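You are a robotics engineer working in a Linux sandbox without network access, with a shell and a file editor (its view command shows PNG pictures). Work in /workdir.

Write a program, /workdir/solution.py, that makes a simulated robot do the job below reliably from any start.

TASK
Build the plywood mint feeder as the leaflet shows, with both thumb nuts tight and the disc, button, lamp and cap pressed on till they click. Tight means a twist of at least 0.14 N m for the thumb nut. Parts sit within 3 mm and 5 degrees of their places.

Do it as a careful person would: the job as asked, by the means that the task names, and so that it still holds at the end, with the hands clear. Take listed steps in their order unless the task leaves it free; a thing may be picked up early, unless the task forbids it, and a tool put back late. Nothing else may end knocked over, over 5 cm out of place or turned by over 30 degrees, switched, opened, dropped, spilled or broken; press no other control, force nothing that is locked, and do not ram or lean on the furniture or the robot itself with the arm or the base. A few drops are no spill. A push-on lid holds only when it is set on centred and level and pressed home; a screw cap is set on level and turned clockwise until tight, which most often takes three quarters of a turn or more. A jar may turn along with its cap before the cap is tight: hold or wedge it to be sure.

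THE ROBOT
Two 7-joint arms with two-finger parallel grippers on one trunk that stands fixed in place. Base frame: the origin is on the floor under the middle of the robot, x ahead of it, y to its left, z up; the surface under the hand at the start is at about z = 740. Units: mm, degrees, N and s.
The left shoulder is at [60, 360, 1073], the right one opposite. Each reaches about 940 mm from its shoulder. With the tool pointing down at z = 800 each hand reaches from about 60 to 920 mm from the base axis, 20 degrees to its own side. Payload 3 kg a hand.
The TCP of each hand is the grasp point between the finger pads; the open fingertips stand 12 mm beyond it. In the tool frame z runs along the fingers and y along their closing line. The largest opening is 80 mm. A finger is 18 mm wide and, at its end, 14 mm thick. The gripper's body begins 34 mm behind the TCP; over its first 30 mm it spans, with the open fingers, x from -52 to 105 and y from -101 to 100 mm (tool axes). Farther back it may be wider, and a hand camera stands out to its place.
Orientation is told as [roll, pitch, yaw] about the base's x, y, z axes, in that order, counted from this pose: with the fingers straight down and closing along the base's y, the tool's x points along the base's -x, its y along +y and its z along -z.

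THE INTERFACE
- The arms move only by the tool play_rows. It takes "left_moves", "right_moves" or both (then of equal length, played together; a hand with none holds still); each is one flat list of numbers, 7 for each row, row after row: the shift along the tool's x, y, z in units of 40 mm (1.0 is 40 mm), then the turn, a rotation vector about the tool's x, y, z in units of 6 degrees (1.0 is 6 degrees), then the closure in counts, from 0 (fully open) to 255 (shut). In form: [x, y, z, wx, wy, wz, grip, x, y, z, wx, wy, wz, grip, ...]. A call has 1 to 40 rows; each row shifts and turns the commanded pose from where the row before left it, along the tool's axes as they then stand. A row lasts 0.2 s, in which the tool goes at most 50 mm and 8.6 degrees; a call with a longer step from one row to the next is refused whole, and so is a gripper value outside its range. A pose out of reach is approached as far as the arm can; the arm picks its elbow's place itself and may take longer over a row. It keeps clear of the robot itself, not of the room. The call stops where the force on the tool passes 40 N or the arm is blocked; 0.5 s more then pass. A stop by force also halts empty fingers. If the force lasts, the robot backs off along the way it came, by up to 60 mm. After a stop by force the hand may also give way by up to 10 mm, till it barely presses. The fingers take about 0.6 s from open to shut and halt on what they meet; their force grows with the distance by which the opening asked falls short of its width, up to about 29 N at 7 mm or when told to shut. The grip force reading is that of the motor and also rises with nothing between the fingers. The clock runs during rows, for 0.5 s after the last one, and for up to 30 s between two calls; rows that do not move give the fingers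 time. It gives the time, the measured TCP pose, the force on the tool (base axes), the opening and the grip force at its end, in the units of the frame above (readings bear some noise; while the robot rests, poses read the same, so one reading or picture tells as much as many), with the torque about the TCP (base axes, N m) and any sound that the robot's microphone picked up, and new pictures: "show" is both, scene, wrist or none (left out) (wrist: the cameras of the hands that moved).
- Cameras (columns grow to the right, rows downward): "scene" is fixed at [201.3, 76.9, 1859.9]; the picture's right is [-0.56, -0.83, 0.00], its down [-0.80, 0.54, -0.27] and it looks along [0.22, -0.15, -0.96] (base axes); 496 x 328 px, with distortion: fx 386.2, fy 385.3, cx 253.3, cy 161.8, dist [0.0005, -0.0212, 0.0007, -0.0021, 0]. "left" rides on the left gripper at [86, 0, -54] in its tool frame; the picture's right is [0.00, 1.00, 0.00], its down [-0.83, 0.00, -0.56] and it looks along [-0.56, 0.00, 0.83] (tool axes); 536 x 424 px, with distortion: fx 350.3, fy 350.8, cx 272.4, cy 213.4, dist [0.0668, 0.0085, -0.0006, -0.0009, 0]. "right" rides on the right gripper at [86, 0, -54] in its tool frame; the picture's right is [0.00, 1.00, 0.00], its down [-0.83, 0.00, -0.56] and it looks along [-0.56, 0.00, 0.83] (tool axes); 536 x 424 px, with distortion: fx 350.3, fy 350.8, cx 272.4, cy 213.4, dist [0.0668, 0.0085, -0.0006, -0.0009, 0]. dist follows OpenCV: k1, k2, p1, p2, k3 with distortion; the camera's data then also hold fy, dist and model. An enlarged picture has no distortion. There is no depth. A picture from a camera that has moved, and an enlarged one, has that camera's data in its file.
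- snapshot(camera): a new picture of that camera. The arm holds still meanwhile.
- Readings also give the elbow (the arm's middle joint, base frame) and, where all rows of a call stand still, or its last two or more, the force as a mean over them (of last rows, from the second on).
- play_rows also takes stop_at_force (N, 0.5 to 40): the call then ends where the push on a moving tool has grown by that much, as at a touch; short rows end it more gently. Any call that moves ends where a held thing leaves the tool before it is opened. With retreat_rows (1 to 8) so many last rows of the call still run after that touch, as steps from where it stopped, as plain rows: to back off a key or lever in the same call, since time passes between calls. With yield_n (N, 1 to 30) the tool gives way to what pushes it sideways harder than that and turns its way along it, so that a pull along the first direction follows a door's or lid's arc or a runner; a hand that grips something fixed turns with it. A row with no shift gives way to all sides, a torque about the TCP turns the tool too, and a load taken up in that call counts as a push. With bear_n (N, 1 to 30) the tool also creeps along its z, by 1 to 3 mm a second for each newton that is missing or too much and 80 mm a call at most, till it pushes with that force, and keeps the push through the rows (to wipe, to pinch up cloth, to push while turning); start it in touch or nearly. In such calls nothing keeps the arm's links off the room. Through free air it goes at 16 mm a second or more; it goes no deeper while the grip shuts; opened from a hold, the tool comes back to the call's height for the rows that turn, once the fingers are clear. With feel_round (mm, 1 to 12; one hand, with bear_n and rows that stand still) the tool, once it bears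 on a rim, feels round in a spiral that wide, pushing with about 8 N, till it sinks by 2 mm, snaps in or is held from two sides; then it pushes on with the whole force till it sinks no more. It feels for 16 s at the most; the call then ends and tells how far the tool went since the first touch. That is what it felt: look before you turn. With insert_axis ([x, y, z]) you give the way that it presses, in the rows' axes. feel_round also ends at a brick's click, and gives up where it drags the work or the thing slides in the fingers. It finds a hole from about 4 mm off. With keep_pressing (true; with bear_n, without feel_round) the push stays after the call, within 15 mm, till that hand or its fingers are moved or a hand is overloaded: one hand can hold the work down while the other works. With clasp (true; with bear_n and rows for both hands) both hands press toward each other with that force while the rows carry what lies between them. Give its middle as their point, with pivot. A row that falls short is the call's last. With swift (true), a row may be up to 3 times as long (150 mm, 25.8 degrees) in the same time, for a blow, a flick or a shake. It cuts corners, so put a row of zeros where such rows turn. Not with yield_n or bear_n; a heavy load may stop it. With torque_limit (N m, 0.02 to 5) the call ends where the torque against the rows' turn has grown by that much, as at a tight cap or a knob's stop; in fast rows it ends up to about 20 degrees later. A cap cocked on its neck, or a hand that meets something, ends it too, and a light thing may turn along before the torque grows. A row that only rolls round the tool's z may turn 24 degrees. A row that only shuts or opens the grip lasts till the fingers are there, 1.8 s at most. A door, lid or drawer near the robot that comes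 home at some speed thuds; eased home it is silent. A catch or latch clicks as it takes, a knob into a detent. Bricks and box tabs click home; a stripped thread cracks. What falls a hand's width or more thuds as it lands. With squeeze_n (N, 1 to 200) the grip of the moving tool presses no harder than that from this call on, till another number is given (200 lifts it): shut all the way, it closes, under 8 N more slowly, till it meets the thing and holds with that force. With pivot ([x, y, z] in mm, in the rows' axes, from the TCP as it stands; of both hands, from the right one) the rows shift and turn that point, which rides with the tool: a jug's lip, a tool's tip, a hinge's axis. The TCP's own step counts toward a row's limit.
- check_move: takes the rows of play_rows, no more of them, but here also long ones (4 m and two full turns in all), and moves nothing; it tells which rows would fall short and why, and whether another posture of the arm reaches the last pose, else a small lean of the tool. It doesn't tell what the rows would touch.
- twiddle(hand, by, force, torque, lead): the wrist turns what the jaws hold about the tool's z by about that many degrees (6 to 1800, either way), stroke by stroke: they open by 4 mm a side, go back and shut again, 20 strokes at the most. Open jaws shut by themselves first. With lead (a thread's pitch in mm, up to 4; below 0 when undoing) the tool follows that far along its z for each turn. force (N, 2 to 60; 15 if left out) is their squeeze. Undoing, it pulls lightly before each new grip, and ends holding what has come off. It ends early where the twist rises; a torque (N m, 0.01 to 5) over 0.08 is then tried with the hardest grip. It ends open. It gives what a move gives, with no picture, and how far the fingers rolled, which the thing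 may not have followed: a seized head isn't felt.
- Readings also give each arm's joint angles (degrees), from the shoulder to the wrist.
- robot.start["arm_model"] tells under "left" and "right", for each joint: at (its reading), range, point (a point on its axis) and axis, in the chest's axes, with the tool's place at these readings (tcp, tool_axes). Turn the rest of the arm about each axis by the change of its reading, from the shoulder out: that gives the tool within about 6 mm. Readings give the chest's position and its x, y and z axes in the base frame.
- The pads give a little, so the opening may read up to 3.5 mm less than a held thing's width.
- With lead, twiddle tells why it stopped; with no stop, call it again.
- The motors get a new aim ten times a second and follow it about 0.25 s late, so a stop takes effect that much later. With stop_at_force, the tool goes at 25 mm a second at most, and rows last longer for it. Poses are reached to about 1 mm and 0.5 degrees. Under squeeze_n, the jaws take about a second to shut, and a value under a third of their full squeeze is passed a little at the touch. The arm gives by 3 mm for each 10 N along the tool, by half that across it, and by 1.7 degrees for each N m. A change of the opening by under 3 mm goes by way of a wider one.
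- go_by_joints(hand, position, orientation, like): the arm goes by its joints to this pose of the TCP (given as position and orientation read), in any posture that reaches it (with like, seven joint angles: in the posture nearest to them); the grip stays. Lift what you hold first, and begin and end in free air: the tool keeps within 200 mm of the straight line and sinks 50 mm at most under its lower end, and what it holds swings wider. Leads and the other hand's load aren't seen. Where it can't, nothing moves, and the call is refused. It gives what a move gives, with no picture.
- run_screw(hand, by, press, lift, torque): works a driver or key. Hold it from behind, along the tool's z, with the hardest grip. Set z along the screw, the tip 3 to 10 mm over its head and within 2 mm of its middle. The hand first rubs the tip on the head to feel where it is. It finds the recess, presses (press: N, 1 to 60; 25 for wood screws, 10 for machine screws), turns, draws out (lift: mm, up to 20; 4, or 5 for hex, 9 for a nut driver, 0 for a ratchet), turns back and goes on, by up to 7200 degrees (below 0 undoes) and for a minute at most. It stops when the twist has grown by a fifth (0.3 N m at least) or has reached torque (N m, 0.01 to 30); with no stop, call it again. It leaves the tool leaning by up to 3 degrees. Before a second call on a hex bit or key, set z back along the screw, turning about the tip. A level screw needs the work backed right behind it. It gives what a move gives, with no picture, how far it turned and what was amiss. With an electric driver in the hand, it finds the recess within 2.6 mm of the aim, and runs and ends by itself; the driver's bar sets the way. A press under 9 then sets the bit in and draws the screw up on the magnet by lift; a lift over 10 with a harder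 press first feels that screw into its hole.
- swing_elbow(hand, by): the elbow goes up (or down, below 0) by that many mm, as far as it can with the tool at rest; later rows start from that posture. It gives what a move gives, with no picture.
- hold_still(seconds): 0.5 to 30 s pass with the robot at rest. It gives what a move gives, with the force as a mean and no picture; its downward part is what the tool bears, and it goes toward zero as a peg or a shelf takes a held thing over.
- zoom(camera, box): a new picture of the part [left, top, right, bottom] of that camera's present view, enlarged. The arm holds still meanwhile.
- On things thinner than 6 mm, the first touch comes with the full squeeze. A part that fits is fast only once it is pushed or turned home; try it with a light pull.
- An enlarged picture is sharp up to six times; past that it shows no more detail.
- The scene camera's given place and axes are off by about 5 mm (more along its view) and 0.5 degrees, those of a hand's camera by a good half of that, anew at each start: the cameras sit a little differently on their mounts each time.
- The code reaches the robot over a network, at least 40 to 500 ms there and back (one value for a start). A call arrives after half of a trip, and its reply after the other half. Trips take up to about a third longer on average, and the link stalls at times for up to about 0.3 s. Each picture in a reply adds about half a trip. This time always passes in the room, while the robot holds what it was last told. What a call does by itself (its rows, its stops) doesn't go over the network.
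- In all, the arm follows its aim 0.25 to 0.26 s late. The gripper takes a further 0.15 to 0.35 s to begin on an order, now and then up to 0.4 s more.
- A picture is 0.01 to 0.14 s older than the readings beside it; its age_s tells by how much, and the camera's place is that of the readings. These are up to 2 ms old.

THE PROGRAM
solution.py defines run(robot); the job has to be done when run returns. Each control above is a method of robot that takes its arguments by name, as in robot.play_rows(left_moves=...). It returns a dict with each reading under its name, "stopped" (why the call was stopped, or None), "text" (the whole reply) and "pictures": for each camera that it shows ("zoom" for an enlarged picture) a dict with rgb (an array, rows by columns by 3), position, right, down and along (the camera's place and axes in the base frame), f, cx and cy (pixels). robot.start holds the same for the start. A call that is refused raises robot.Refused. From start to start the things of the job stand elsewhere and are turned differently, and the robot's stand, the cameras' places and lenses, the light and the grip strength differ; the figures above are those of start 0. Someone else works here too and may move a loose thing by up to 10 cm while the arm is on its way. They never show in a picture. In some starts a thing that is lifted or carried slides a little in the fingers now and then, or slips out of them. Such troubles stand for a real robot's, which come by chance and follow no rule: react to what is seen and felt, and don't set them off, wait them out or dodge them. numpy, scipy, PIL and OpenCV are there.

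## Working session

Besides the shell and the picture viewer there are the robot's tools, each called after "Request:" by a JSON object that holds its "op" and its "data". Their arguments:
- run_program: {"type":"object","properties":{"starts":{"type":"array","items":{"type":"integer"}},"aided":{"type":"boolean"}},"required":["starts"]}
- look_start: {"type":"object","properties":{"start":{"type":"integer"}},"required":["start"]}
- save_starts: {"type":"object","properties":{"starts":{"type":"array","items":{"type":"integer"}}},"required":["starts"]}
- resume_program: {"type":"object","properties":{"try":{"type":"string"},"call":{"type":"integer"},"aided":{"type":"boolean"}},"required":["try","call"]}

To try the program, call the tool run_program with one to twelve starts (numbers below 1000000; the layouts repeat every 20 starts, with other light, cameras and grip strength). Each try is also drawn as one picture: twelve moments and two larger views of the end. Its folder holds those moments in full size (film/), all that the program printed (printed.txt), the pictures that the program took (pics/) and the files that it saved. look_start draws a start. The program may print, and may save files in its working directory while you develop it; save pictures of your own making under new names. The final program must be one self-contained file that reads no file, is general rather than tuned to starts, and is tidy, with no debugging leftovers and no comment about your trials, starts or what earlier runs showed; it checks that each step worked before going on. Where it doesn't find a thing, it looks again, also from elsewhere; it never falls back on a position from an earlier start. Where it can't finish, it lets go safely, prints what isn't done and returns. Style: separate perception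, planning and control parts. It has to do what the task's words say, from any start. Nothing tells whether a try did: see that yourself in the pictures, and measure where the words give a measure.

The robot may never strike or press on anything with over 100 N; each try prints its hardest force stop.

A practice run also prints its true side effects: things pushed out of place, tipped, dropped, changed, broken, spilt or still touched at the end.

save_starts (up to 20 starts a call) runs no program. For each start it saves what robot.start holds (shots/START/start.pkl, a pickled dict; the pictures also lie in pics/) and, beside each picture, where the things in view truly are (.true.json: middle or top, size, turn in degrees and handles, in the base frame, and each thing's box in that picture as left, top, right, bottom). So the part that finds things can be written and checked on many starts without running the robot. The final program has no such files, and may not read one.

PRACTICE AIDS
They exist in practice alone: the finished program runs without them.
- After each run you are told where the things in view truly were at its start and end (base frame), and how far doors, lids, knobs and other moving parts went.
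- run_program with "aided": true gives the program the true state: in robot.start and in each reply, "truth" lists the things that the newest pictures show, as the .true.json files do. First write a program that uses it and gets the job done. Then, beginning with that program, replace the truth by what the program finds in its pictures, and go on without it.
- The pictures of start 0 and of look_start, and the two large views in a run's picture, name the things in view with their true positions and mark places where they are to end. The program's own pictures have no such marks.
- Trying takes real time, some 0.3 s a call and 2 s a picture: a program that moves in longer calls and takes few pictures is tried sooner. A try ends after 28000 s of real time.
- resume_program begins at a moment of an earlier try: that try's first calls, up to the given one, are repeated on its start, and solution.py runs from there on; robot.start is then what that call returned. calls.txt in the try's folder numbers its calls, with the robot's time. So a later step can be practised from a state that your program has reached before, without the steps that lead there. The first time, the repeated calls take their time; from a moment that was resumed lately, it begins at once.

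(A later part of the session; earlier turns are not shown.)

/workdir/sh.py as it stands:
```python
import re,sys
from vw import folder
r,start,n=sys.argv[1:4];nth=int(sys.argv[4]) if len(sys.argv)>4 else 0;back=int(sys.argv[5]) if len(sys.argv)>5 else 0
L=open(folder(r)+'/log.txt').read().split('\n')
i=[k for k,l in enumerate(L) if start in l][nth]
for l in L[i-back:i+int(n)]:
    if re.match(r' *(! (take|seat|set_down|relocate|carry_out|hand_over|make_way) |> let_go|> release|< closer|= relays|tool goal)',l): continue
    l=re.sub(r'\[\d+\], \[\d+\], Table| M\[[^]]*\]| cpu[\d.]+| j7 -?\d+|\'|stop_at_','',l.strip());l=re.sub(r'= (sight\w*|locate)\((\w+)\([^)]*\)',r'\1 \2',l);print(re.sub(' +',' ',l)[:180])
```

```bash
cd /workdir; ls; python3 sh.py 39_171 'attempt(step:nut' 60 1 | cut -c1-220 | tail -70
```

```text
__pycache__
bak
cal.pkl
colours.pkl
core.py
core0.py
dbg.py
dev.py
drops.py
e1.py
e10.py
e11.py
e12.py
e2.py
e3.py
e4.py
e5.py
e6.py
e7.py
e8.py
e9.py
ed.py
exp0.py
fall.py
ins.py
lg.py
lib0.py
lq.py
meas.py
mk.py
mont.py
ms.py
o1.txt
o2.txt
p1.txt
p2.txt
pics
rg.py
runs
sh.py
shots
sl.py
solution.py
src
start0
stop1.py
stress.py
sv.py
t1.py
t10.py
t11.py
t12.py
t13.py
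t14.py
t15.py
t16.py
t17.py
t18.py
t19.py
t2.py
t20.py
t21.py
t22.py
t23.py
t24.py
t25.py
t26.py
t27.py
t28.py
t29.py
t3.py
t30.py
t31.py
t32.py
t33.py
t34.py
t35.py
t36.py
t37.py
t38.py
t39.py
t4.py
t40.py
t41.py
t42.py
t43.py
t44.py
t45.py
t46.py
t47.py
t48.py
t49.py
t5.py
t50.py
t51.py
t52.py
t53.py
t54.py
t55.py
t56.py
t57.py
t58.py
t59.py
t6.py
t60.py
t61.py
t62.py
t63.py
t64.py
t65.py
t66.py
t67.py
t68.py
t69.py
t7.py
t70.py
t71.py
t72.py
t73.py
t74.py
t75.py
t76.py
t77.py
t78.py
t79.py
t8.py
t9.py
trip.py
v
vw.py
x1.py
> attempt(step:nut)
#381 760s R17 [ 339.6 -640.9 1050.7] F[ 0.2 -0.4 -0.3] w79.5
#382 760s check_move left hand would fall short: row 13, 14, 18, 19, 20 (row 13: the arm would meet the other arm; short by 34.0 mm and 4.0 degrees; another posture of the arm reac
#383 760s check_move left hand would fall short: row 13, 14, 15, 16, 17, 18, 19, 20 (row 13: the arm would meet the other arm; short by 41.0 mm and 2.0 degrees; another posture of 
#384 760s check_move left hand would fall short: row 13, 14, 18, 19, 20 (row 13: the arm would meet the other arm; short by 35.0 mm and 3.0 degrees; another posture of the arm reac
#385 760s check_move left hand would fall short: row 13, 14, 15, 16, 17, 18 (row 13: the arm would meet the other arm; short by 43.0 mm and 0.0 degrees; another posture of the arm 
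#386 760s check_move left hand would fall short: row 13, 14, 18, 19, 20 (row 13: the arm would meet the other arm; short by 35.0 mm and 4.0 degrees; another posture of the arm reac
#387 760s check_move left hand would fall short: row 13, 14, 15, 16, 17, 18, 19, 20 (row 13: the arm would meet the other arm; short by 44.0 mm and 1.0 degrees; another posture of 
#388 760s check_move left hand would fall short: row 13, 14, 15, 16, 17, 18, 19, 20, 21 (row 13: the arm would meet the other arm; short by 34.0 mm and 5.0 degrees; another posture
#389 760s check_move left hand would fall short: row 13, 14, 15, 16, 18, 19, 20 (row 13: the arm would meet the other arm; short by 24.0 mm and 2.0 degrees; another posture of the 
> make_way([1], step:nut)
= blockers(Scene, nut(227.8 -316.0 740.0 y-28.0 t0.0), step:nut) -> [] 
= relocations(Scene, nut(227.8 -316.0 740.0 y-28.0 t0.0), step:nut, [29]) -> [] 
= shiftings(Scene, nut(227.8 -316.0 740.0 y-28.0 t0.0), step:nut) -> [] 
> seek(nut(227.8 -316.0 740.0 y-28.0 t0.0), [ 227.81 -316.01 747. ])
> closer([ 227.81 -316.01 747. ], 400)
#390 769s R17 [ 194.2 -327.5 1054.5] F[ 0.4 0.5 -0.1] w79.5
= find(nut, , [ 227.81 -316.01 747. ], 300) -> Finding nut(227.1 -315.7 740.0 y-16.9 t0.0) match 0.77
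= glimpse(nut(227.8 -316.0 740.0 y-28.0 t0.0), [view89], [ 227.81 -316.01 747. ]) -> [1] [[ 227. -316. 747.]]
> look_round(nut(227.8 -316.0 740.0 y-28.0 t0.0), [ 227.04 -315.72 747. ])
#392 773s R17 [ 341.6 -641. 1050.3] F[-0.6 0.3 -0.1] w79.5
#393 781s L39 [ 240.9 -292.2 912.4] F[1.1 0.3 0.1] w79.8 left hand out of reach, approached as far as the arm can: row 36 (row 36: the arm would meet the other arm; short by 21.0 m
#394 784s L5 [ 208. -309.3 888. ] F[-0.4 0.4 2. ] w79.8
#396 786s L17 [ 212.1 -309.8 887.3] F[-0.4 -0.5 0.2] w79.8 left hand out of reach, approached as far as the arm can: row 5 (row 5: the arm would meet the other arm; short by 1.0 mm
#397 787s L15 [ 212. -310. 887.5] F[ 0.7 -0.4 -0.2] w79.8 left hand out of reach, approached as far as the arm can: row 3 (row 3: the arm would meet the other arm; short by 1.0 mm 
#399 788s L24 [ 212. -310. 887.5] F[-0.3 0.6 0. ] w79.8 left hand out of reach, approached as far as the arm can: row 2 (row 2: the arm would meet the other arm; short by 1.0 mm an
#400 789s L24 [ 212. -310. 887.5] F[-0.5 0.1 -0.2] w79.8 left hand out of reach, approached as far as the arm can: row 2 (row 2: the arm would meet the other arm; short by 1.0 mm a
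= sight_feeder(view90, 0.70) -> False deck(428.2 -90.7 831.7 y-96.0 t0.0) 
= find(nut, , [ 227.04 -315.72 747. ], 60) -> Finding nut(227.1 -315.5 740.0 y-171.0 t0.0) match 0.79
= find_fallen(nut, , [ 227.04 -315.72 747. ], 60, []) -> Finding nut(227.1 -315.5 740.0 y-171.0 t0.0) match 0.79 edges 0.79
locate nut, [3], [ 227.04 -315.72 747. ], 0.00) -> True (227.1 -315.5 740.0 y-171.0 t0.0) 
< look_round True
> attempt(step:nut)
#402 789s check_move left hand would fall short: row 2, 3, 4, 5, 6, 7, 8, 9, 10, 11, 12, 13 (row 2: the arm would meet the other arm; short by 16.0 mm and 3.0 degrees; another post
#403 801s L39 [ 340.9 639. 1049. ] F[ 0.1 0. -0.1] w79.8
#404 806s go_by_joints L0 [ 340.9 639.4 1049.1] F[ 0.5 -0.8 -0.2] w79.8 {hand: left, like: [-45, -25, 0, 148, 0, 58, -45], position: [340.9, 639.0, 1049.0], orientation: [-0.2, 0.0
#405 806s check_move left hand would fall short: row 13, 14, 18, 19, 20, 21 (row 13: the arm would meet the other arm; short by 34.0 mm and 1.0 degrees; another posture of the arm 
#406 806s check_move left hand would fall short: row 13, 14, 15, 16, 18, 19, 20, 21 (row 13: the arm would meet the other arm; short by 23.0 mm and 4.0 degrees; another posture of 
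#407 806s check_move left hand would fall short: row 13, 14, 18, 19, 20 (row 13: the arm would meet the other arm; short by 23.0 mm and 3.0 degrees; another posture of the arm reac
#408 806s check_move left hand would fall short: row 13, 14, 15, 16, 17, 18, 19, 20 (row 13: the arm would meet the other arm; short by 45.0 mm and 3.0 degrees; another posture of 
#409 806s check_move left hand would fall short: row 13, 14, 15, 16, 17, 18 (row 13: the arm would meet the other arm; short by 35.0 mm and 0.0 degrees; another posture of the arm 
#410 806s check_move left hand would fall short: row 13, 14, 15, 16, 17, 18, 19, 20, 21 (row 13: the arm would meet the other arm; short by 24.0 mm and 4.0 degrees; another posture
#411 806s check_move left hand would fall short: row 13, 14, 18, 19, 20, 21 (row 13: the arm would meet the other arm; short by 34.0 mm and 1.0 degrees; another posture of the arm 
#412 806s check_move left hand would fall short: row 13, 14, 18, 19 (row 13: the arm would meet the other arm; short by 23.0 mm and 2.0 degrees; another posture of the arm reaches 
> make_way([1], step:nut)
= blockers(Scene, nut(227.1 -315.5 740.0 y-171.0 t0.0), step:nut) -> [] 
= relocations(Scene, nut(227.1 -315.5 740.0 y-171.0 t0.0), step:nut, [29]) -> [] 
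= shiftings(Scene, nut(227.1 -315.5 740.0 y-171.0 t0.0), step:nut) -> [] 
! attempt Failure no grip brings the nut to its place
> withdraw()
```

```bash
cd /workdir; cat src/f_planning.py
```

```text
# ======================================================================================
# Planning: reach, clearance and ways through the air
# ======================================================================================

SIGN = {"left": 1, "right": -1}
HOVER = 60.0
TABLE_GAP = 1.0
AMPLE = 2.5
# How far apart the hands keep before and after one takes a part from the other.
APART = 90.0
# How far the middle of the forearm, and that of its bulge, keep from things.
BULGE = 70.0
# The sine of the steepest slope that the fingers' closing line may have when they pick a part up.
ASKEW = 0.4


def shoulder(side):
    return np.array([60.0, 360.0 * SIGN[side], 1073.0])


def heading(T, side):
    """The hand's turn about the vertical, counted so that it stays within the wrist's range, and its lean."""
    _, _, z, w = Rotation.from_matrix((T @ DOWN)[:3, :3]).as_quat()
    yaw = np.degrees(2 * np.arctan2(z, w))
    x, y, _ = T[:3, 3] - 207 * T[:3, 2] - shoulder(side)
    middle = np.degrees(np.arctan2(y, x)) - 45 * SIGN[side]
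    return np.r_[middle + wrap(yaw - middle), untwist(pose(yaw=-yaw) @ T @ DOWN)[3:5]]


def line(start, goal, side, step=45.0, bent=False):
    """Poses, one for each row, on the way between two poses: straight, or bent round the shoulder."""
    a, b = (np.r_[T[:3, 3], heading(T, side)] for T in (start, goal))
    centre = complex(*shoulder(side)[:2])
    first, last = (complex(*v[:2]) - centre for v in (a, b))
    length = norm((b - a)[:3])
    if bent:
        length = np.hypot(abs(np.log(last / first)) * max(abs(first), abs(last)), b[2] - a[2])
    n = max(length / step, (abs(b[3] - a[3]) + norm((b - a)[4:])) / 8)
    shares = np.r_[0.4, np.ones(max(0, int(np.ceil(n - 0.8)))), 0.4] if n > 0.4 else np.ones(1)
    shares = np.cumsum(shares) / shares.sum()
    between = a + np.outer(shares, b - a)
    if bent:
        curve = centre + first * (last / first) ** shares
        between[:, :2] = np.c_[curve.real, curve.imag]
    return [pose(*v[:4]) @ twist([0, 0, 0, v[4], v[5], 0]) @ DOWN for v in between]


def posture(T, side):
    """Wrist and forearm of an arm with its elbow up, and its strain: 0 at ease, over 1 out of reach."""
    flange = T[:3, 3] - 207 * T[:3, 2] - shoulder(side)
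    back = unit(-flange * [1, 1, 0])
    for _ in range(3):
        back = unit(back - (back @ T[:3, 2]) * T[:3, 2])
        wrist = flange + 88 * back
        span = np.clip(norm(wrist), 100, 718)
        out = unit(wrist)
        along = (span ** 2 + 326.6 ** 2 - 392.7 ** 2) / (2 * span)
        elbow = along * out + np.sqrt(max(326.6 ** 2 - along ** 2, 0)) * unit(UP - out[2] * out)
        straight = unit(wrist - elbow)
        ahead = unit(out * [1, 1, 0])
        forearm = 0.978 * straight - 0.21 * unit(ahead - (ahead @ straight) * straight)
        back = -forearm
    back = unit(wrist - flange)
    bend = np.degrees(np.arccos(np.clip(forearm @ T[:3, 2], -1, 1))) * np.sign(0.05 - back @ ahead)
    roll = SIGN[side] * np.degrees(np.arctan2(back @ T[:3, 1], back @ T[:3, 0]))
    strain = max(0, (260 - norm(wrist)) / 42, (norm(wrist) - 660) / 45, (10 - bend) / 35, (bend - 140) / 25,
                 (abs(wrap(roll + 45)) - 125) / 27)
    return wrist + shoulder(side), forearm, strain


def crossing(T, side):
    """The price of reaching far over to the other arm's side."""
    return max(0, -SIGN[side] * T[1, 3] - 100) / 100


def bulge(T, side):
    """The middle of the bulge on the inner side of the forearm's end, if the elbow follows the hand's lean."""
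    flange = T[:3, 3] - 207 * T[:3, 2]
    inward = SIGN[side] * np.cross(flange - shoulder(side), UP)
    axis = unit(inward - (inward @ T[:3, 2]) * T[:3, 2])
    return flange + 88 * SIGN[side] * np.cross(T[:3, 2], axis) + 85 * axis


def hand_boxes(width, gap=0):
    """Boxes (x, y and the front z in the tool's frame) that enclose the hand, each going back for ever.

    With a gap, they enclose the fingers on their whole way from that opening to the width.
    """
    inner, outer = width / 2, max(width, gap) / 2
    fingers = [(-9, 9, inner, outer + 14, 12), (-10, 10, inner, outer + 20, -4), (-11, 11, inner, outer + 26, -14)]
    body = [(-21, 21, -101, 101, -34), (-52, 0, -18, 18, -43), (70, 106, -14, 14, -46), (0, 106, -14, 14, -70),
            (-46, 46, -46, 46, -90), (-88, 88, -88, 88, -115)]
    return np.array(fingers + [(a, b, -d, -c, z) for a, b, c, d, z in fingers] + body, np.float32)


def clearance(tool, boxes, points, far, rising=False):
    """The least distance, as far as it matters, between the points and the boxes on a tool that may rise from there."""
    to_tool = np.float32(inv(tool))
    x, y, z = to_tool[:3, :3] @ np.float32(points).T + to_tool[:3, 3:]
    slopes = np.float32(rising * tool[2, :2] / tool[2, 2] if rising else (0, 0))

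    def beside(value, slope, low, high, front):
        passing = value + slope * np.maximum(front - z, 0)
        share = 1 / np.hypot(1, slope)
        if slope > 0:
            return np.maximum((low - passing) * share, value - high)
        return np.maximum(low - value, (passing - high) * share)

    half = np.where(z < far - 43, np.float32(106), np.float32(21))
    near = (z < 12 + far) & (beside(x, slopes[0], -half, half, 12) < far) & (beside(y, slopes[1], -101, 101, 12) < far)
    x, y, z = x[near], y[near], z[near]
    x0, x1, y0, y1, front = boxes.T[..., None]
    outside = beside(x, slopes[0], x0, x1, front), beside(y, slopes[1], y0, y1, front), z - front
    return float(np.sqrt(sum(np.maximum(d, 0) ** 2 for d in outside).min(initial=far ** 2)))


def lowest(tool, boxes):
    x, y, z = tool[2, :3]
    return tool[2, 3] + ((boxes[:, :2] * x).min(1) + (boxes[:, 2:4] * y).min(1) + boxes[:, 4] * z).min()


def hand_cloud():
    boxes = [*hand_boxes(80), *hand_boxes(0)[:3], (-70, 70, -70, 70, -170), (-70, 70, -70, 70, -230)]
    return np.array([(x, y, z) for x0, x1, y0, y1, z in boxes
                     for x in np.linspace(x0, x1, int((x1 - x0) / 25) + 2)
                     for y in np.linspace(y0, y1, int((y1 - y0) / 25) + 2)])


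HAND_CLOUD = hand_cloud()


@functools.lru_cache(None)
def hand_surface(width, gap):
    """Points close together on the faces of the hand's boxes."""
    faces = []
    for x0, x1, y0, y1, front in hand_boxes(width, gap):
        back, step = (front - 22, 3.0) if front > -20 else (front - 70, 8.0)
        faces.append(Solid(box(x1 - x0, y1 - y0, (x0 + x1) / 2, (y0 + y1) / 2), back, front, "hand").cloud(step))
    return np.vstack(faces)


class Roof:
    """The heights above which a hand travels.

    An empty hand keeps clear of unknown things of the kit's size as well.  Once all the loose things are known,
    a load is carried lower, with a wide berth round each of them.
    """

    CELL = 10.0
    SIZE = (200, 260)

    def __init__(self, things, table, loose=None):
        self.known = self.relief(things, table, 2)
        self.high = np.maximum(self.known, table + 90) + 20
        self.low = self.high if loose is None else np.maximum(self.known, self.relief(loose, table + 15, 6)) + 20

    def cells(self, points):
        return tuple(np.clip(np.int32((points[:, :2] + [500, 1300]) / self.CELL), 0, np.array(self.SIZE) - 1).T)

    def relief(self, things, floor, berth):
        """For each cell, the top of the highest of these things within a berth of so many cells."""
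        tops = np.full(self.SIZE, floor, np.float32)
        for thing in things:
            np.maximum.at(tops, self.cells(thing.cloud), thing.cloud[:, 2])
        return cv2.dilate(tops, np.ones((2 * berth + 1, 2 * berth + 1)))

    def lift(self, tool, load=()):
        """By how much a hand with these points of a load would have to rise to be clear."""
        points = apply(tool, np.vstack([HAND_CLOUD, *load]))
        return ((self.low if load else self.high)[self.cells(points)] - points[:, 2]).max()

    def forearm_lift(self, tool, side):
        """By how much the end of the forearm would have to rise to be clear."""
        points = bulge(tool, side) + list(itertools.product((-45, 0, 45), (-45, 0, 45), [-BULGE]))
        return (self.known[self.cells(points)] - points[:, 2]).max()

    def skims(self, tool, load=()):
        """Whether a hand with these points of a load is close to a known thing."""
        points = apply(tool, np.vstack([HAND_CLOUD, *load]))
        return (self.known[self.cells(points)] + 5 > points[:, 2]).any()

    def flight(self, start, goal, side, load=()):
        """Poses, one for each row, on a way up, round the shoulder above everything, and down."""
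        if norm((goal - start)[:2, 3]) < 10 and norm(untwist(inv(start) @ goal)[3:]) < 6:
            return line(start, goal, side)
        across = [start, *line(start, goal, side, 35 if load else 45, bent=True)]
        straight = np.array([T[2, 3] for T in across])
        needed = straight + [max(self.lift(T, load), self.forearm_lift(T, side)) for T in across]
        heights = np.maximum(straight, needed.max())
        if load:
            needed[[0, -1]] = np.maximum(needed, straight)[[0, -1]]
            rows = np.arange(len(across))
            slopes = needed - 30 * np.maximum(abs(rows - rows[:, None]) - 1, 0)
            heights = np.maximum(slopes.max(1), straight.min())
        across = [shifted(T, rise * UP) for T, rise in zip(across, heights - straight)]
        return line(start, across[0], side) + across[1:] + line(across[-1], goal, side)


def parking(side, table):
    return pose(340, 640 * SIGN[side], table + 310) @ DOWN


def camera_stand(x, y, z, pitch):
    """The tool's pose that puts its camera at a place."""
    tool = pose(pitch=pitch) @ DOWN
    return shifted(tool, np.array([x, y, z]) - apply(tool, MOUNT))


def sweep_poses(table, close):
    """Pairs of poses from which the two hands see the whole table between them."""
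    rows = [(600, 410, 20), (370, 410, 34)] if not close else [(560, 300, 10), (470, 300, 30), (340, 300, 34)]
    across = np.linspace(90, 470, 4 if close else 3)
    return [{"left": camera_stand(x, y, table + z, pitch), "right": camera_stand(x, y - 560, table + z, pitch)}
            for k, (x, z, pitch) in enumerate(rows) for y in across[::(-1) ** k]]


def viewpoints(point, distance, side, mount, roof, lean=20):
    """Poses, in the order of the wrist's turn, from which a hand looks at a point."""
    found = []
    for yaw in range(0, 360, 20):
        tool = pose(yaw=yaw, pitch=lean) @ DOWN
        camera = tool @ mount
        tool = shifted(tool, point - apply(camera, (0, 0, distance)))
        tool = shifted(tool, -camera[:3, 2] * max(0, roof.lift(tool)))
        if posture(tool, side)[2] < 0.5 and roof.lift(tool) < 10:
            found.append(tool)
    return sorted(found, key=lambda tool: heading(tool, side)[0])


class Surroundings:
    """What the hand must not touch: the table and some things on it."""

    def __init__(self, things, table):
        self.table = table
        self.points = np.vstack([np.zeros((0, 3))] + [thing.cloud for thing in things])
        self.points = self.everything = np.float32(self.points[self.points[:, 2] > table + 1])

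    def near(self, point):
        """The same, but with the hand's points cut down to those it could meet when it works at this point."""
        part = copy.copy(self)
        radius = norm(self.points[:, :2] - point[:2], axis=1)
        height = self.points[:, 2] - self.table
        part.points = self.points[radius < np.minimum(160 + 1.5 * height, 330)]
        return part

    def room(self, tool, width, gap):
        """The clearance of a hand that comes straight down to a pose and shuts there; 0 if too near the table."""
        boxes = hand_boxes(width, gap)
        if min(lowest(tool, boxes[:6]) - TABLE_GAP, lowest(tool, boxes[6:]) - 4) < self.table:
            return 0.0
        return clearance(tool, boxes, self.points, 8.0, rising=True)

    def reach_cost(self, tool, side):
        """The price of an arm's way down to a pose; endless if it cannot, or if its forearm would touch."""
        wrist, forearm, strain = posture(tool, side)
        if strain <= 1:
            strain = max(strain, *(posture(shifted(tool, height * UP), side)[2] for height in (HOVER, 2 * HOVER)))
        end = bulge(tool, side)
        if strain > 1 or end[2] < self.table + BULGE:
            return np.inf
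        high = self.everything[self.everything[:, 2] > min(wrist[2], end[2]) - BULGE]
        beside = wrist + np.clip((high - wrist) @ forearm, -300, 0)[:, None] * forearm
        if any((norm(high - middle, axis=1) < BULGE).any() for middle in (beside, end)):
            return np.inf
        return 2 * strain + crossing(tool, side)


# ======================================================================================
# Planning: grips and transfers
# ======================================================================================

class Grip:
    """A way to hold a part: the tool's pose in the part's frame, and the width between the pads.

    The width may turn out other by the play.  For some openings of the fingers, gaps tells how much room they have
    beside the part.
    """

    def __init__(self, shape, T, width, depth, cost, play=3.0):
        self.T, self.width, self.depth, self.cost, self.play = T, width, depth, cost, play
        self.gaps = {}
        if clearance(T, hand_boxes(width + 1), shape, 1.0) > 0.2:
            beside = shape[apply(inv(T), shape)[:, 2] < 12]
            self.gaps = {gap: clearance(T, hand_boxes(gap)[[0, 3]], beside, 8.0)
                         for gap in np.minimum(width + np.array([5, 8, 12]), 80)}


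ANY_WAY = range(0, 180, 15)
# For each part: the middle of the grip, the headings of the closing line, the width and a price.
HOLDS = {
    "dish": [((0, 0, 13), ANY_WAY, 51.8, 0)],
    "battery": [*[((0, 1.5 + y, 13), [0], 26, abs(y) / 12) for y in (-12, 0, 12)], ((0, 0, 12), [90], 48, 3)],
    "board": [((0, 0, 6.5), [90], 44.6, 0), ((-1, 0, 1.5), [0], 70, 2), ((-28, 0, 10.5), [0], 15.8, 5),
              ((-28, 0, 7), [90], 11.8, 4)],
    "wall": [((0, 0, 63), [0], 6, 0), ((0, -32, 78), [0], 6, 1), ((0, 32, 78), [0], 6, 1)],
    "brace": [((x, 0, 22), [90], 6, abs(x) / 30) for x in (-25, 0, 25)],
    "plate": [*[((x, 0, 4.8), [90], 42.2, abs(x) / 30) for x in (-25, 0, 25)],
              *[((x, 0, 4.8), [0], 41.5, 2) for x in (-41.25, 41.25)]],
    "servo": [((0, 0, 34.5), [90], 19.6, 0), ((0, 0, 28), [0], 53, 3)],
    "deck": [((x, y, 30), [np.degrees(np.arctan2(y, x)) + turn], 4.7, abs(turn) / 20)
             for x, y in STUDS for turn in (-20, 0, 20)],
    "button": [((0, 0, 28), ANY_WAY, 15.8, 0), ((0, 0, 19.5), [0], 19.6, 3)],
    "lamp": [((0, 0, 26), ANY_WAY, 15.8, 0), ((0, 0, 19.5), [0], 19.6, 3)],
    "disc": [((0, 0, 13), ANY_WAY, 21.9, 0)],
    "spacer": [((0, 0, 18), ANY_WAY, 12.9, 0)],
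    "bridge": [*[((0, y, 4.8), [0], 40.1, abs(y) / 30) for y in (-25, 0, 25)],
               *[((0, y, 4.8), [90], 58, 1.5) for y in (-40, 40)]],
    "nut": [((0, 0, 9), ANY_WAY, 19.6, 0)],
< truncated lines 311-349 >
... fingers may also hold with their lower corners alone.
    """
    shape = Thing(kind, np.eye(4)).shape
    found = []
    for middle, headings, width, price in HOLDS[kind]:
        turns = [turn + side for turn in (headings[:1] if manners == STEEP else headings) for side in (90, 270)]
        for turn, (tilt, aside) in itertools.product(turns, manners):
            corner = [8.5 + 7 * np.tan(np.radians(abs(tilt)))] if manners == SLANTED and kind in FLAT_SIDED else []
            for depth in (3, 6, 8.5, *corner):
                T = pose(*middle, turn, tilt) @ DOWN @ pose(aside, 0, -depth)
                cost = price + min(abs(tilt), 30) / 8 + (depth - 3 + abs(aside)) / 10 + (depth > 8.5)
                found.append(Grip(shape, T, width, depth, cost))
    return usable(found)


def pinches(part):
    """The grips from above on a fallen part, whichever way it lies."""
    found, down = [], -part.T[2, :3]
    for middle, headings, width, price in PINCHES.get(part.kind, ()):
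        for heading, sign in itertools.product(headings, (1, -1)):
            closing = sign * (UP if heading is None else pose(yaw=heading)[:3, 0])
            along = unit(down - (down @ closing) * closing)
            for lean, depth in itertools.product((0, -20, 20), (6, 8.5, 10.2)) if abs(down @ closing) < ASKEW else ():
                T = frame(middle, np.c_[np.cross(closing, along), closing, along]) @ pose(pitch=lean) @ pose(z=-depth)
                found.append(Grip(part.shape, T, width, depth, price + abs(lean) / 10 + depth / 10))
    return usable(found)


def clutches(part):
    """Rough grips from above across a part at any heading, in which it may turn as the fingers shut."""
    found, cloud = [], part.cloud
    places = [part.middle] + [apply(part.T, middle) for middle, *_ in PINCHES.get(part.kind, ())]
    for k, place in enumerate(places):
        heights = cloud[norm((cloud - place)[:, :2], axis=1) < 20, 2]
        if not len(heights) or any(norm((place - other)[:2]) < 10 for other in places[:k]):
            continue
        tips = max(heights.min() + 1.3, (heights.min() + heights.max()) / 2 - 5, heights.max() - 18)
        for yaw, lean in itertools.product(range(0, 360, 15), range(-45, 46, 15)):
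            tool = pose(*place[:2], tips, yaw, lean) @ DOWN
            tool = tool @ pose(9 * np.sign(tool[2, 0]) * bool(lean), 0, -12)
            x, y, z = apply(inv(tool), cloud).T
            across = y[(abs(x) < 12) & (z < 13)]
            endwise = part.kind in ROUND and abs(tool[:3, 1] @ part.T[:3, 2]) > 0.7
            if len(across) and np.ptp(across) < 72 and not endwise:
                T = inv(part.T) @ tool @ pose(y=(across.min() + across.max()) / 2)
                price = 6 + (abs(lean) + np.ptp(across) + norm((place - part.middle)[:2])) / 15
                found.append(Grip(part.shape, T, np.ptp(across), 10.2, price, np.inf))
    return usable(found)


class Transfer:
    """A plan: one hand takes a part by a grip, with its fingers so wide open, and brings it to a goal.

    It takes the part from where it lies, or out of the other hand at the end of a transfer that comes before.
    """

    def __init__(self, part, side, grip, gap, room, cost, goal=None, before=None):
        self.part, self.side, self.grip, self.gap = part, side, grip, gap
        self.room, self.cost, self.goal, self.before = room, cost, goal, before
        self.taken = (before.goal if before else part.T) @ grip.T

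    def to(self, goal, cost=0.0):
        return Transfer(self.part, self.side, self.grip, self.gap, self.room, self.cost + cost, goal)

    def resembles(self, other):
        """At how many of its two ends this plan holds the hand much as another does."""
        ends = (self.taken, other.taken), (self.goal @ self.grip.T, other.goal @ other.grip.T)
        own = sum(norm(untwist(inv(a) @ b)) < 25 for a, b in ends) * (self.side == other.side)
        return own + (self.before.resembles(other) if self.before else 0)


def room_cost(room):
    return 4 / room if room >= 1 else np.inf


def takings(part, choice, around):
    """The ways to take a part where it is by a choice of grips, as transfers without a goal."""
    near = around.near(part.middle)
    for grip in choice:
        tool = part.T @ grip.T
        if abs(tool[2, 1]) > ASKEW or tool[2, 2] > -0.4 or near.room(tool, grip.width, min(grip.gaps)) < 1:
            continue
        rooms = {gap: near.room(tool, grip.width, gap) for gap in grip.gaps}
        cost, gap = min((room_cost(room) + room_cost(grip.gaps[gap]) / 2, gap) for gap, room in rooms.items())
        for side in SIGN:
            total = grip.cost + cost + 10 * abs(tool[2, 1]) + near.reach_cost(tool, side)
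            if total < np.inf:
                yield Transfer(part, side, grip, gap, rooms[gap], total)


def transfers(ways, goals, around):
    """The ways of taking a part that also bring it to one of the goals, the best first."""
    near = around.near(goals[0][:3, 3])
    found, known = [], {}
    for way, goal in itertools.product(ways, goals):
        tool, width = goal @ way.grip.T, way.grip.width
        key = way.side, width, *np.round(tool[:3].ravel(), 1)
        if key not in known:
            known[key] = near.reach_cost(tool, way.side)
            known[key] += known[key] < np.inf and room_cost(near.room(tool, width, width + 6))
        if known[key] < np.inf:
            found.append(way.to(goal, known[key] + tilt_of(goal) / 4))
    return sorted(found, key=lambda transfer: transfer.cost)


def meetings(first, second, roof, table):
    """The best few poses of a part in the air at which two hands can both hold it, each with its price."""
    tools = {way.side: way.grip.T for way in (first, second)}
    across = unit(tools["right"][:3, 2] - tools["left"][:3, 2])
    ahead = unit(np.cross(across, [0.3, 0.5, 0.8]))
    between = inv(frame(first.grip.T[:3, 3], np.c_[ahead, across, np.cross(ahead, across)]))
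    found = []
    for x, yaw, roll, pitch in itertools.product((420, 520), (-25, 0, 25), (-20, 0, 20), range(0, 360, 20)):
        T = pose(x, 0, table + 280, yaw, 0, roll) @ pose(pitch=pitch) @ between
        hands = {side: T @ tool for side, tool in tools.items()}
        if all(hand[2, 2] < 0.1 for hand in hands.values()):
            strain = max(posture(hand @ pose(z=-back), side)[2] for side, hand in hands.items() for back in (0, APART))
            if strain < 1 and all(roof.lift(hand) < 0 for hand in hands.values()):
                lean = sum(hand[2, 2] + 1 for hand in hands.values())
                found.append((2 * strain + (abs(yaw) + abs(roll)) / 50 + lean, T))
    return sorted(found, key=lambda meeting: meeting[0])[:2]


def relays(part, goals, things, table):
    """The transfers in which one hand picks up a fallen part and the other takes it over to one of the goals."""
    around = Surroundings(things, table)
    firsts = sorted(takings(part, pinches(part), around), key=lambda way: way.cost)[:40]
    offered = [Transfer(part, side, grip, gap, AMPLE, grip.cost + room_cost(grip.gaps[gap]) / 2)
               for grip in grips(part.kind, STRAIGHT) + grips(part.kind, SLANTED)
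               for gap in [sorted(grip.gaps)[len(grip.gaps) // 2]]
               for side in SIGN if any(way.side != side for way in firsts)]
    seconds = {}
    for way in transfers(offered, goals, around):
        seconds.setdefault((way.side, way.grip), way)
    found, roof = [], Roof(things, table)
    for first in firsts:
        cloud = apply(first.grip.T, hand_surface(first.grip.width, first.grip.width + 8))
        pairs = []
        for second in [way for way in seconds.values() if way.side != first.side][:60]:
            room = clearance(second.grip.T, hand_boxes(second.grip.width, second.gap), cloud, 12.0)
            pairs += [(first.cost + second.cost + 20 / room, second)] if room > 2 else []
        for cost, second in sorted(pairs, key=lambda pair: pair[0])[:2] if len(found) < 80 else ():
            for price, T in meetings(first, second, roof, table):
                found.append(Transfer(part, second.side, second.grip, second.gap, first.room, cost + price,
                                      second.goal, first.to(T)))
    return sorted(found, key=lambda way: way.cost)


def rehearsal(tool, way, roof, handing_over=False):
    """A few poses along the whole of a transfer, for the arm to check."""
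    path = []
    for goal, in_the_air in (way.taken, way.before), (way.goal @ way.grip.T, handing_over):
        clear = goal @ pose(z=-APART) if in_the_air else shifted(goal, HOVER * UP)
        flight = roof.flight(tool, clear, way.side)
        path += [flight[k] for k in np.unique(np.linspace(0, len(flight) - 1, 14).astype(int))] + [goal, clear]
        tool = clear
    return path


def seatings(scene, part, step, things):
    """The transfers that bring a part to its seat among these things."""
    others = [thing for thing in things if thing is not part]
    around = Surroundings(others, scene.table.height)
    goals = [scene.goal(step, turn) for turn in step.turns]
    found = []
    for manners in (STRAIGHT, SLANTED)[:1 if step.end == "screw" else 2] if tilt_of(part.T) < 50 else ():
        if not found or found[0].cost > 5:
            found += transfers(takings(part, grips(part.kind, manners), around), goals, around)
            found.sort(key=lambda way: way.cost)
    if not found and not part.upright and part.kind in RACKED:
        return relays(part, goals, others, scene.table.height)
    return found


def feeder_before(scene, step):
    """The fixtures and the feeder as they will stand when a step is due."""
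    built = [Thing(earlier.kind, scene.goal(earlier)) for earlier in STEPS[:STEPS.index(step)]]
    return [*scene.without(*scene.loose(), *scene.seats), scene.fitted("base"), *built]


def any_takings(part, around):
    """The ways to take a part by ever more awkward grips, till one of them has ample room."""
    room = 0.0
    for manners in (STRAIGHT, SLANTED, GLANCING) * int(tilt_of(part.T) < 50) + (STEEP,) * (not part.upright):
        for way in takings(part, grips(part.kind, manners), around) if room < AMPLE else ():
            room = max(room, way.room)
            yield way


def room_later(scene, part, step):
    """How much room the hand will have to take a part when its step is due, as far as it matters."""
    room = 0.0
    for way in any_takings(part, Surroundings(feeder_before(scene, step), scene.table.height)):
        room = max(room, way.room)
        if room >= AMPLE:
            break
    return room


def free_spots(scene, part, sides):
    """Places on the bare table in reach of one of these hands and well away from everything, the nearest first."""
    table = scene.table
    cells, space = table.cells[::6, ::6].reshape(-1, 3), table.space[::6, ::6].ravel()
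    size = norm(np.ptp(part.shape, axis=0)[:2]) / 2
    cells = cells[(space > size + 15) & table.holds(cells, size + 30)]
    apart = cKDTree(np.vstack([thing.cloud[:, :2] for thing in scene.without(part)])).query(cells[:, :2])[0] - size
    cost = norm(cells - part.middle, axis=1) - 4 * np.minimum(apart, 80)
    usable = (apart > 25) & (norm((cells - scene.reference.T[:3, 3])[:, :2], axis=1) > 220)
    usable &= np.any([abs(norm((cells - shoulder(side))[:, :2], axis=1) - 500) < 160 for side in sides], axis=0)
    spots = []
    for cell in cells[usable][cost[usable].argsort()]:
        if all(norm(cell - spot) > 70 for spot in spots):
            spots.append(cell)
    return spots[:10]


def relocations(scene, part, step, things):
    """The transfers that stand a part upright on a free spot, from where it can be fitted when its step is due."""
    others = [thing for thing in things if thing is not part]
    around = Surroundings(others, scene.table.height)
    then = others if part.kind == scene.due.kind else feeder_before(scene, step)
    ways = sorted(any_takings(part, around), key=lambda way: way.cost)[:30]
    leans = [(0, 0)] if part.upright else itertools.product(range(-14, 15, 7), (0, 3))
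    rests_on = [pose(z=drop - apply(pose(roll=lean), part.shape)[:, 2].min(), roll=lean) for lean, drop in leans]
    direct = free_spots(scene, part, SIGN) if ways else []
    relayed = [] if part.upright else [spot for side in SIGN for spot in free_spots(scene, part, [side])[:2]]
    for k, spot in enumerate(direct + relayed if part.kind not in RACKED else ()):
        goals = [pose(*spot, yaw) for yaw in range(0, 360, 30)]
        if k < len(direct):
            found = transfers(ways, [goal @ rest for goal in goals for rest in rests_on], around)
        else:
            found = relays(part, goals, others, scene.table.height)
        for way in found:
            way.cost += (way.goal[2, 3] - spot[2]) / 3
        for yaw in list({round(yaw_of(way.goal)): 0 for way in found})[:1 if part.kind in ROUND else 6]:
            if seatings(scene, Thing(part.kind, pose(*spot, yaw)), step, then):
                return [way for way in found if part.kind in ROUND or round(yaw_of(way.goal)) == yaw]
    return []


def next_moves(scene, part, step, things):
    """The transfers that bring a part to its seat, or that stand it up if it needs that first."""
    return (seatings if part.upright or part.kind in RACKED else relocations)(scene, part, step, things)


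def shiftings(scene, part, step):
    """The transfers that put a part down as it lies, but on a free spot from where it can be taken further."""
    others = scene.without(part)
    around = Surroundings(others, scene.table.height)
    choice = [grip for manners in (STRAIGHT, SLANTED, GLANCING, STEEP) for grip in grips(part.kind, manners)]
    ways = sorted(takings(part, choice + pinches(part) + clutches(part), around), key=lambda way: way.cost)[:30]
    rest = shifted(part.T, -np.r_[part.middle[:2], part.cloud[:, 2].min()])
    spots = free_spots(scene, part, SIGN)[:4] if ways else ()
    for drop, spot, yaw in itertools.product((0, 8), spots, range(0, 360, 90)):
        goal = pose(*spot, yaw) @ rest
        found = transfers(ways, [shifted(goal, drop * UP)], around)
        if found and next_moves(scene, Thing(part.kind, settled(part.kind, goal)), step, others):
            return found
    return []


def blockers(scene, part, step):
    """The fewest loose parts that have to go for a part to be brought to its seat, or stood up."""
    def free(*gone):
        return next_moves(scene, part, step, scene.without(*gone))

    def distance(other):
        return min(norm(other.cloud - point, axis=1).min() for point in (part.middle, scene.goal(step)[:3, 3]))

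    near = sorted((other for other in scene.loose() if other is not part and other.kind not in RACKED
                   and distance(other) < 160), key=distance)
    if not near or not free(*near):
        return []
    for other in near[::-1]:
        if free(*(each for each in near if each is not other)):
            near.remove(other)
    return near
```

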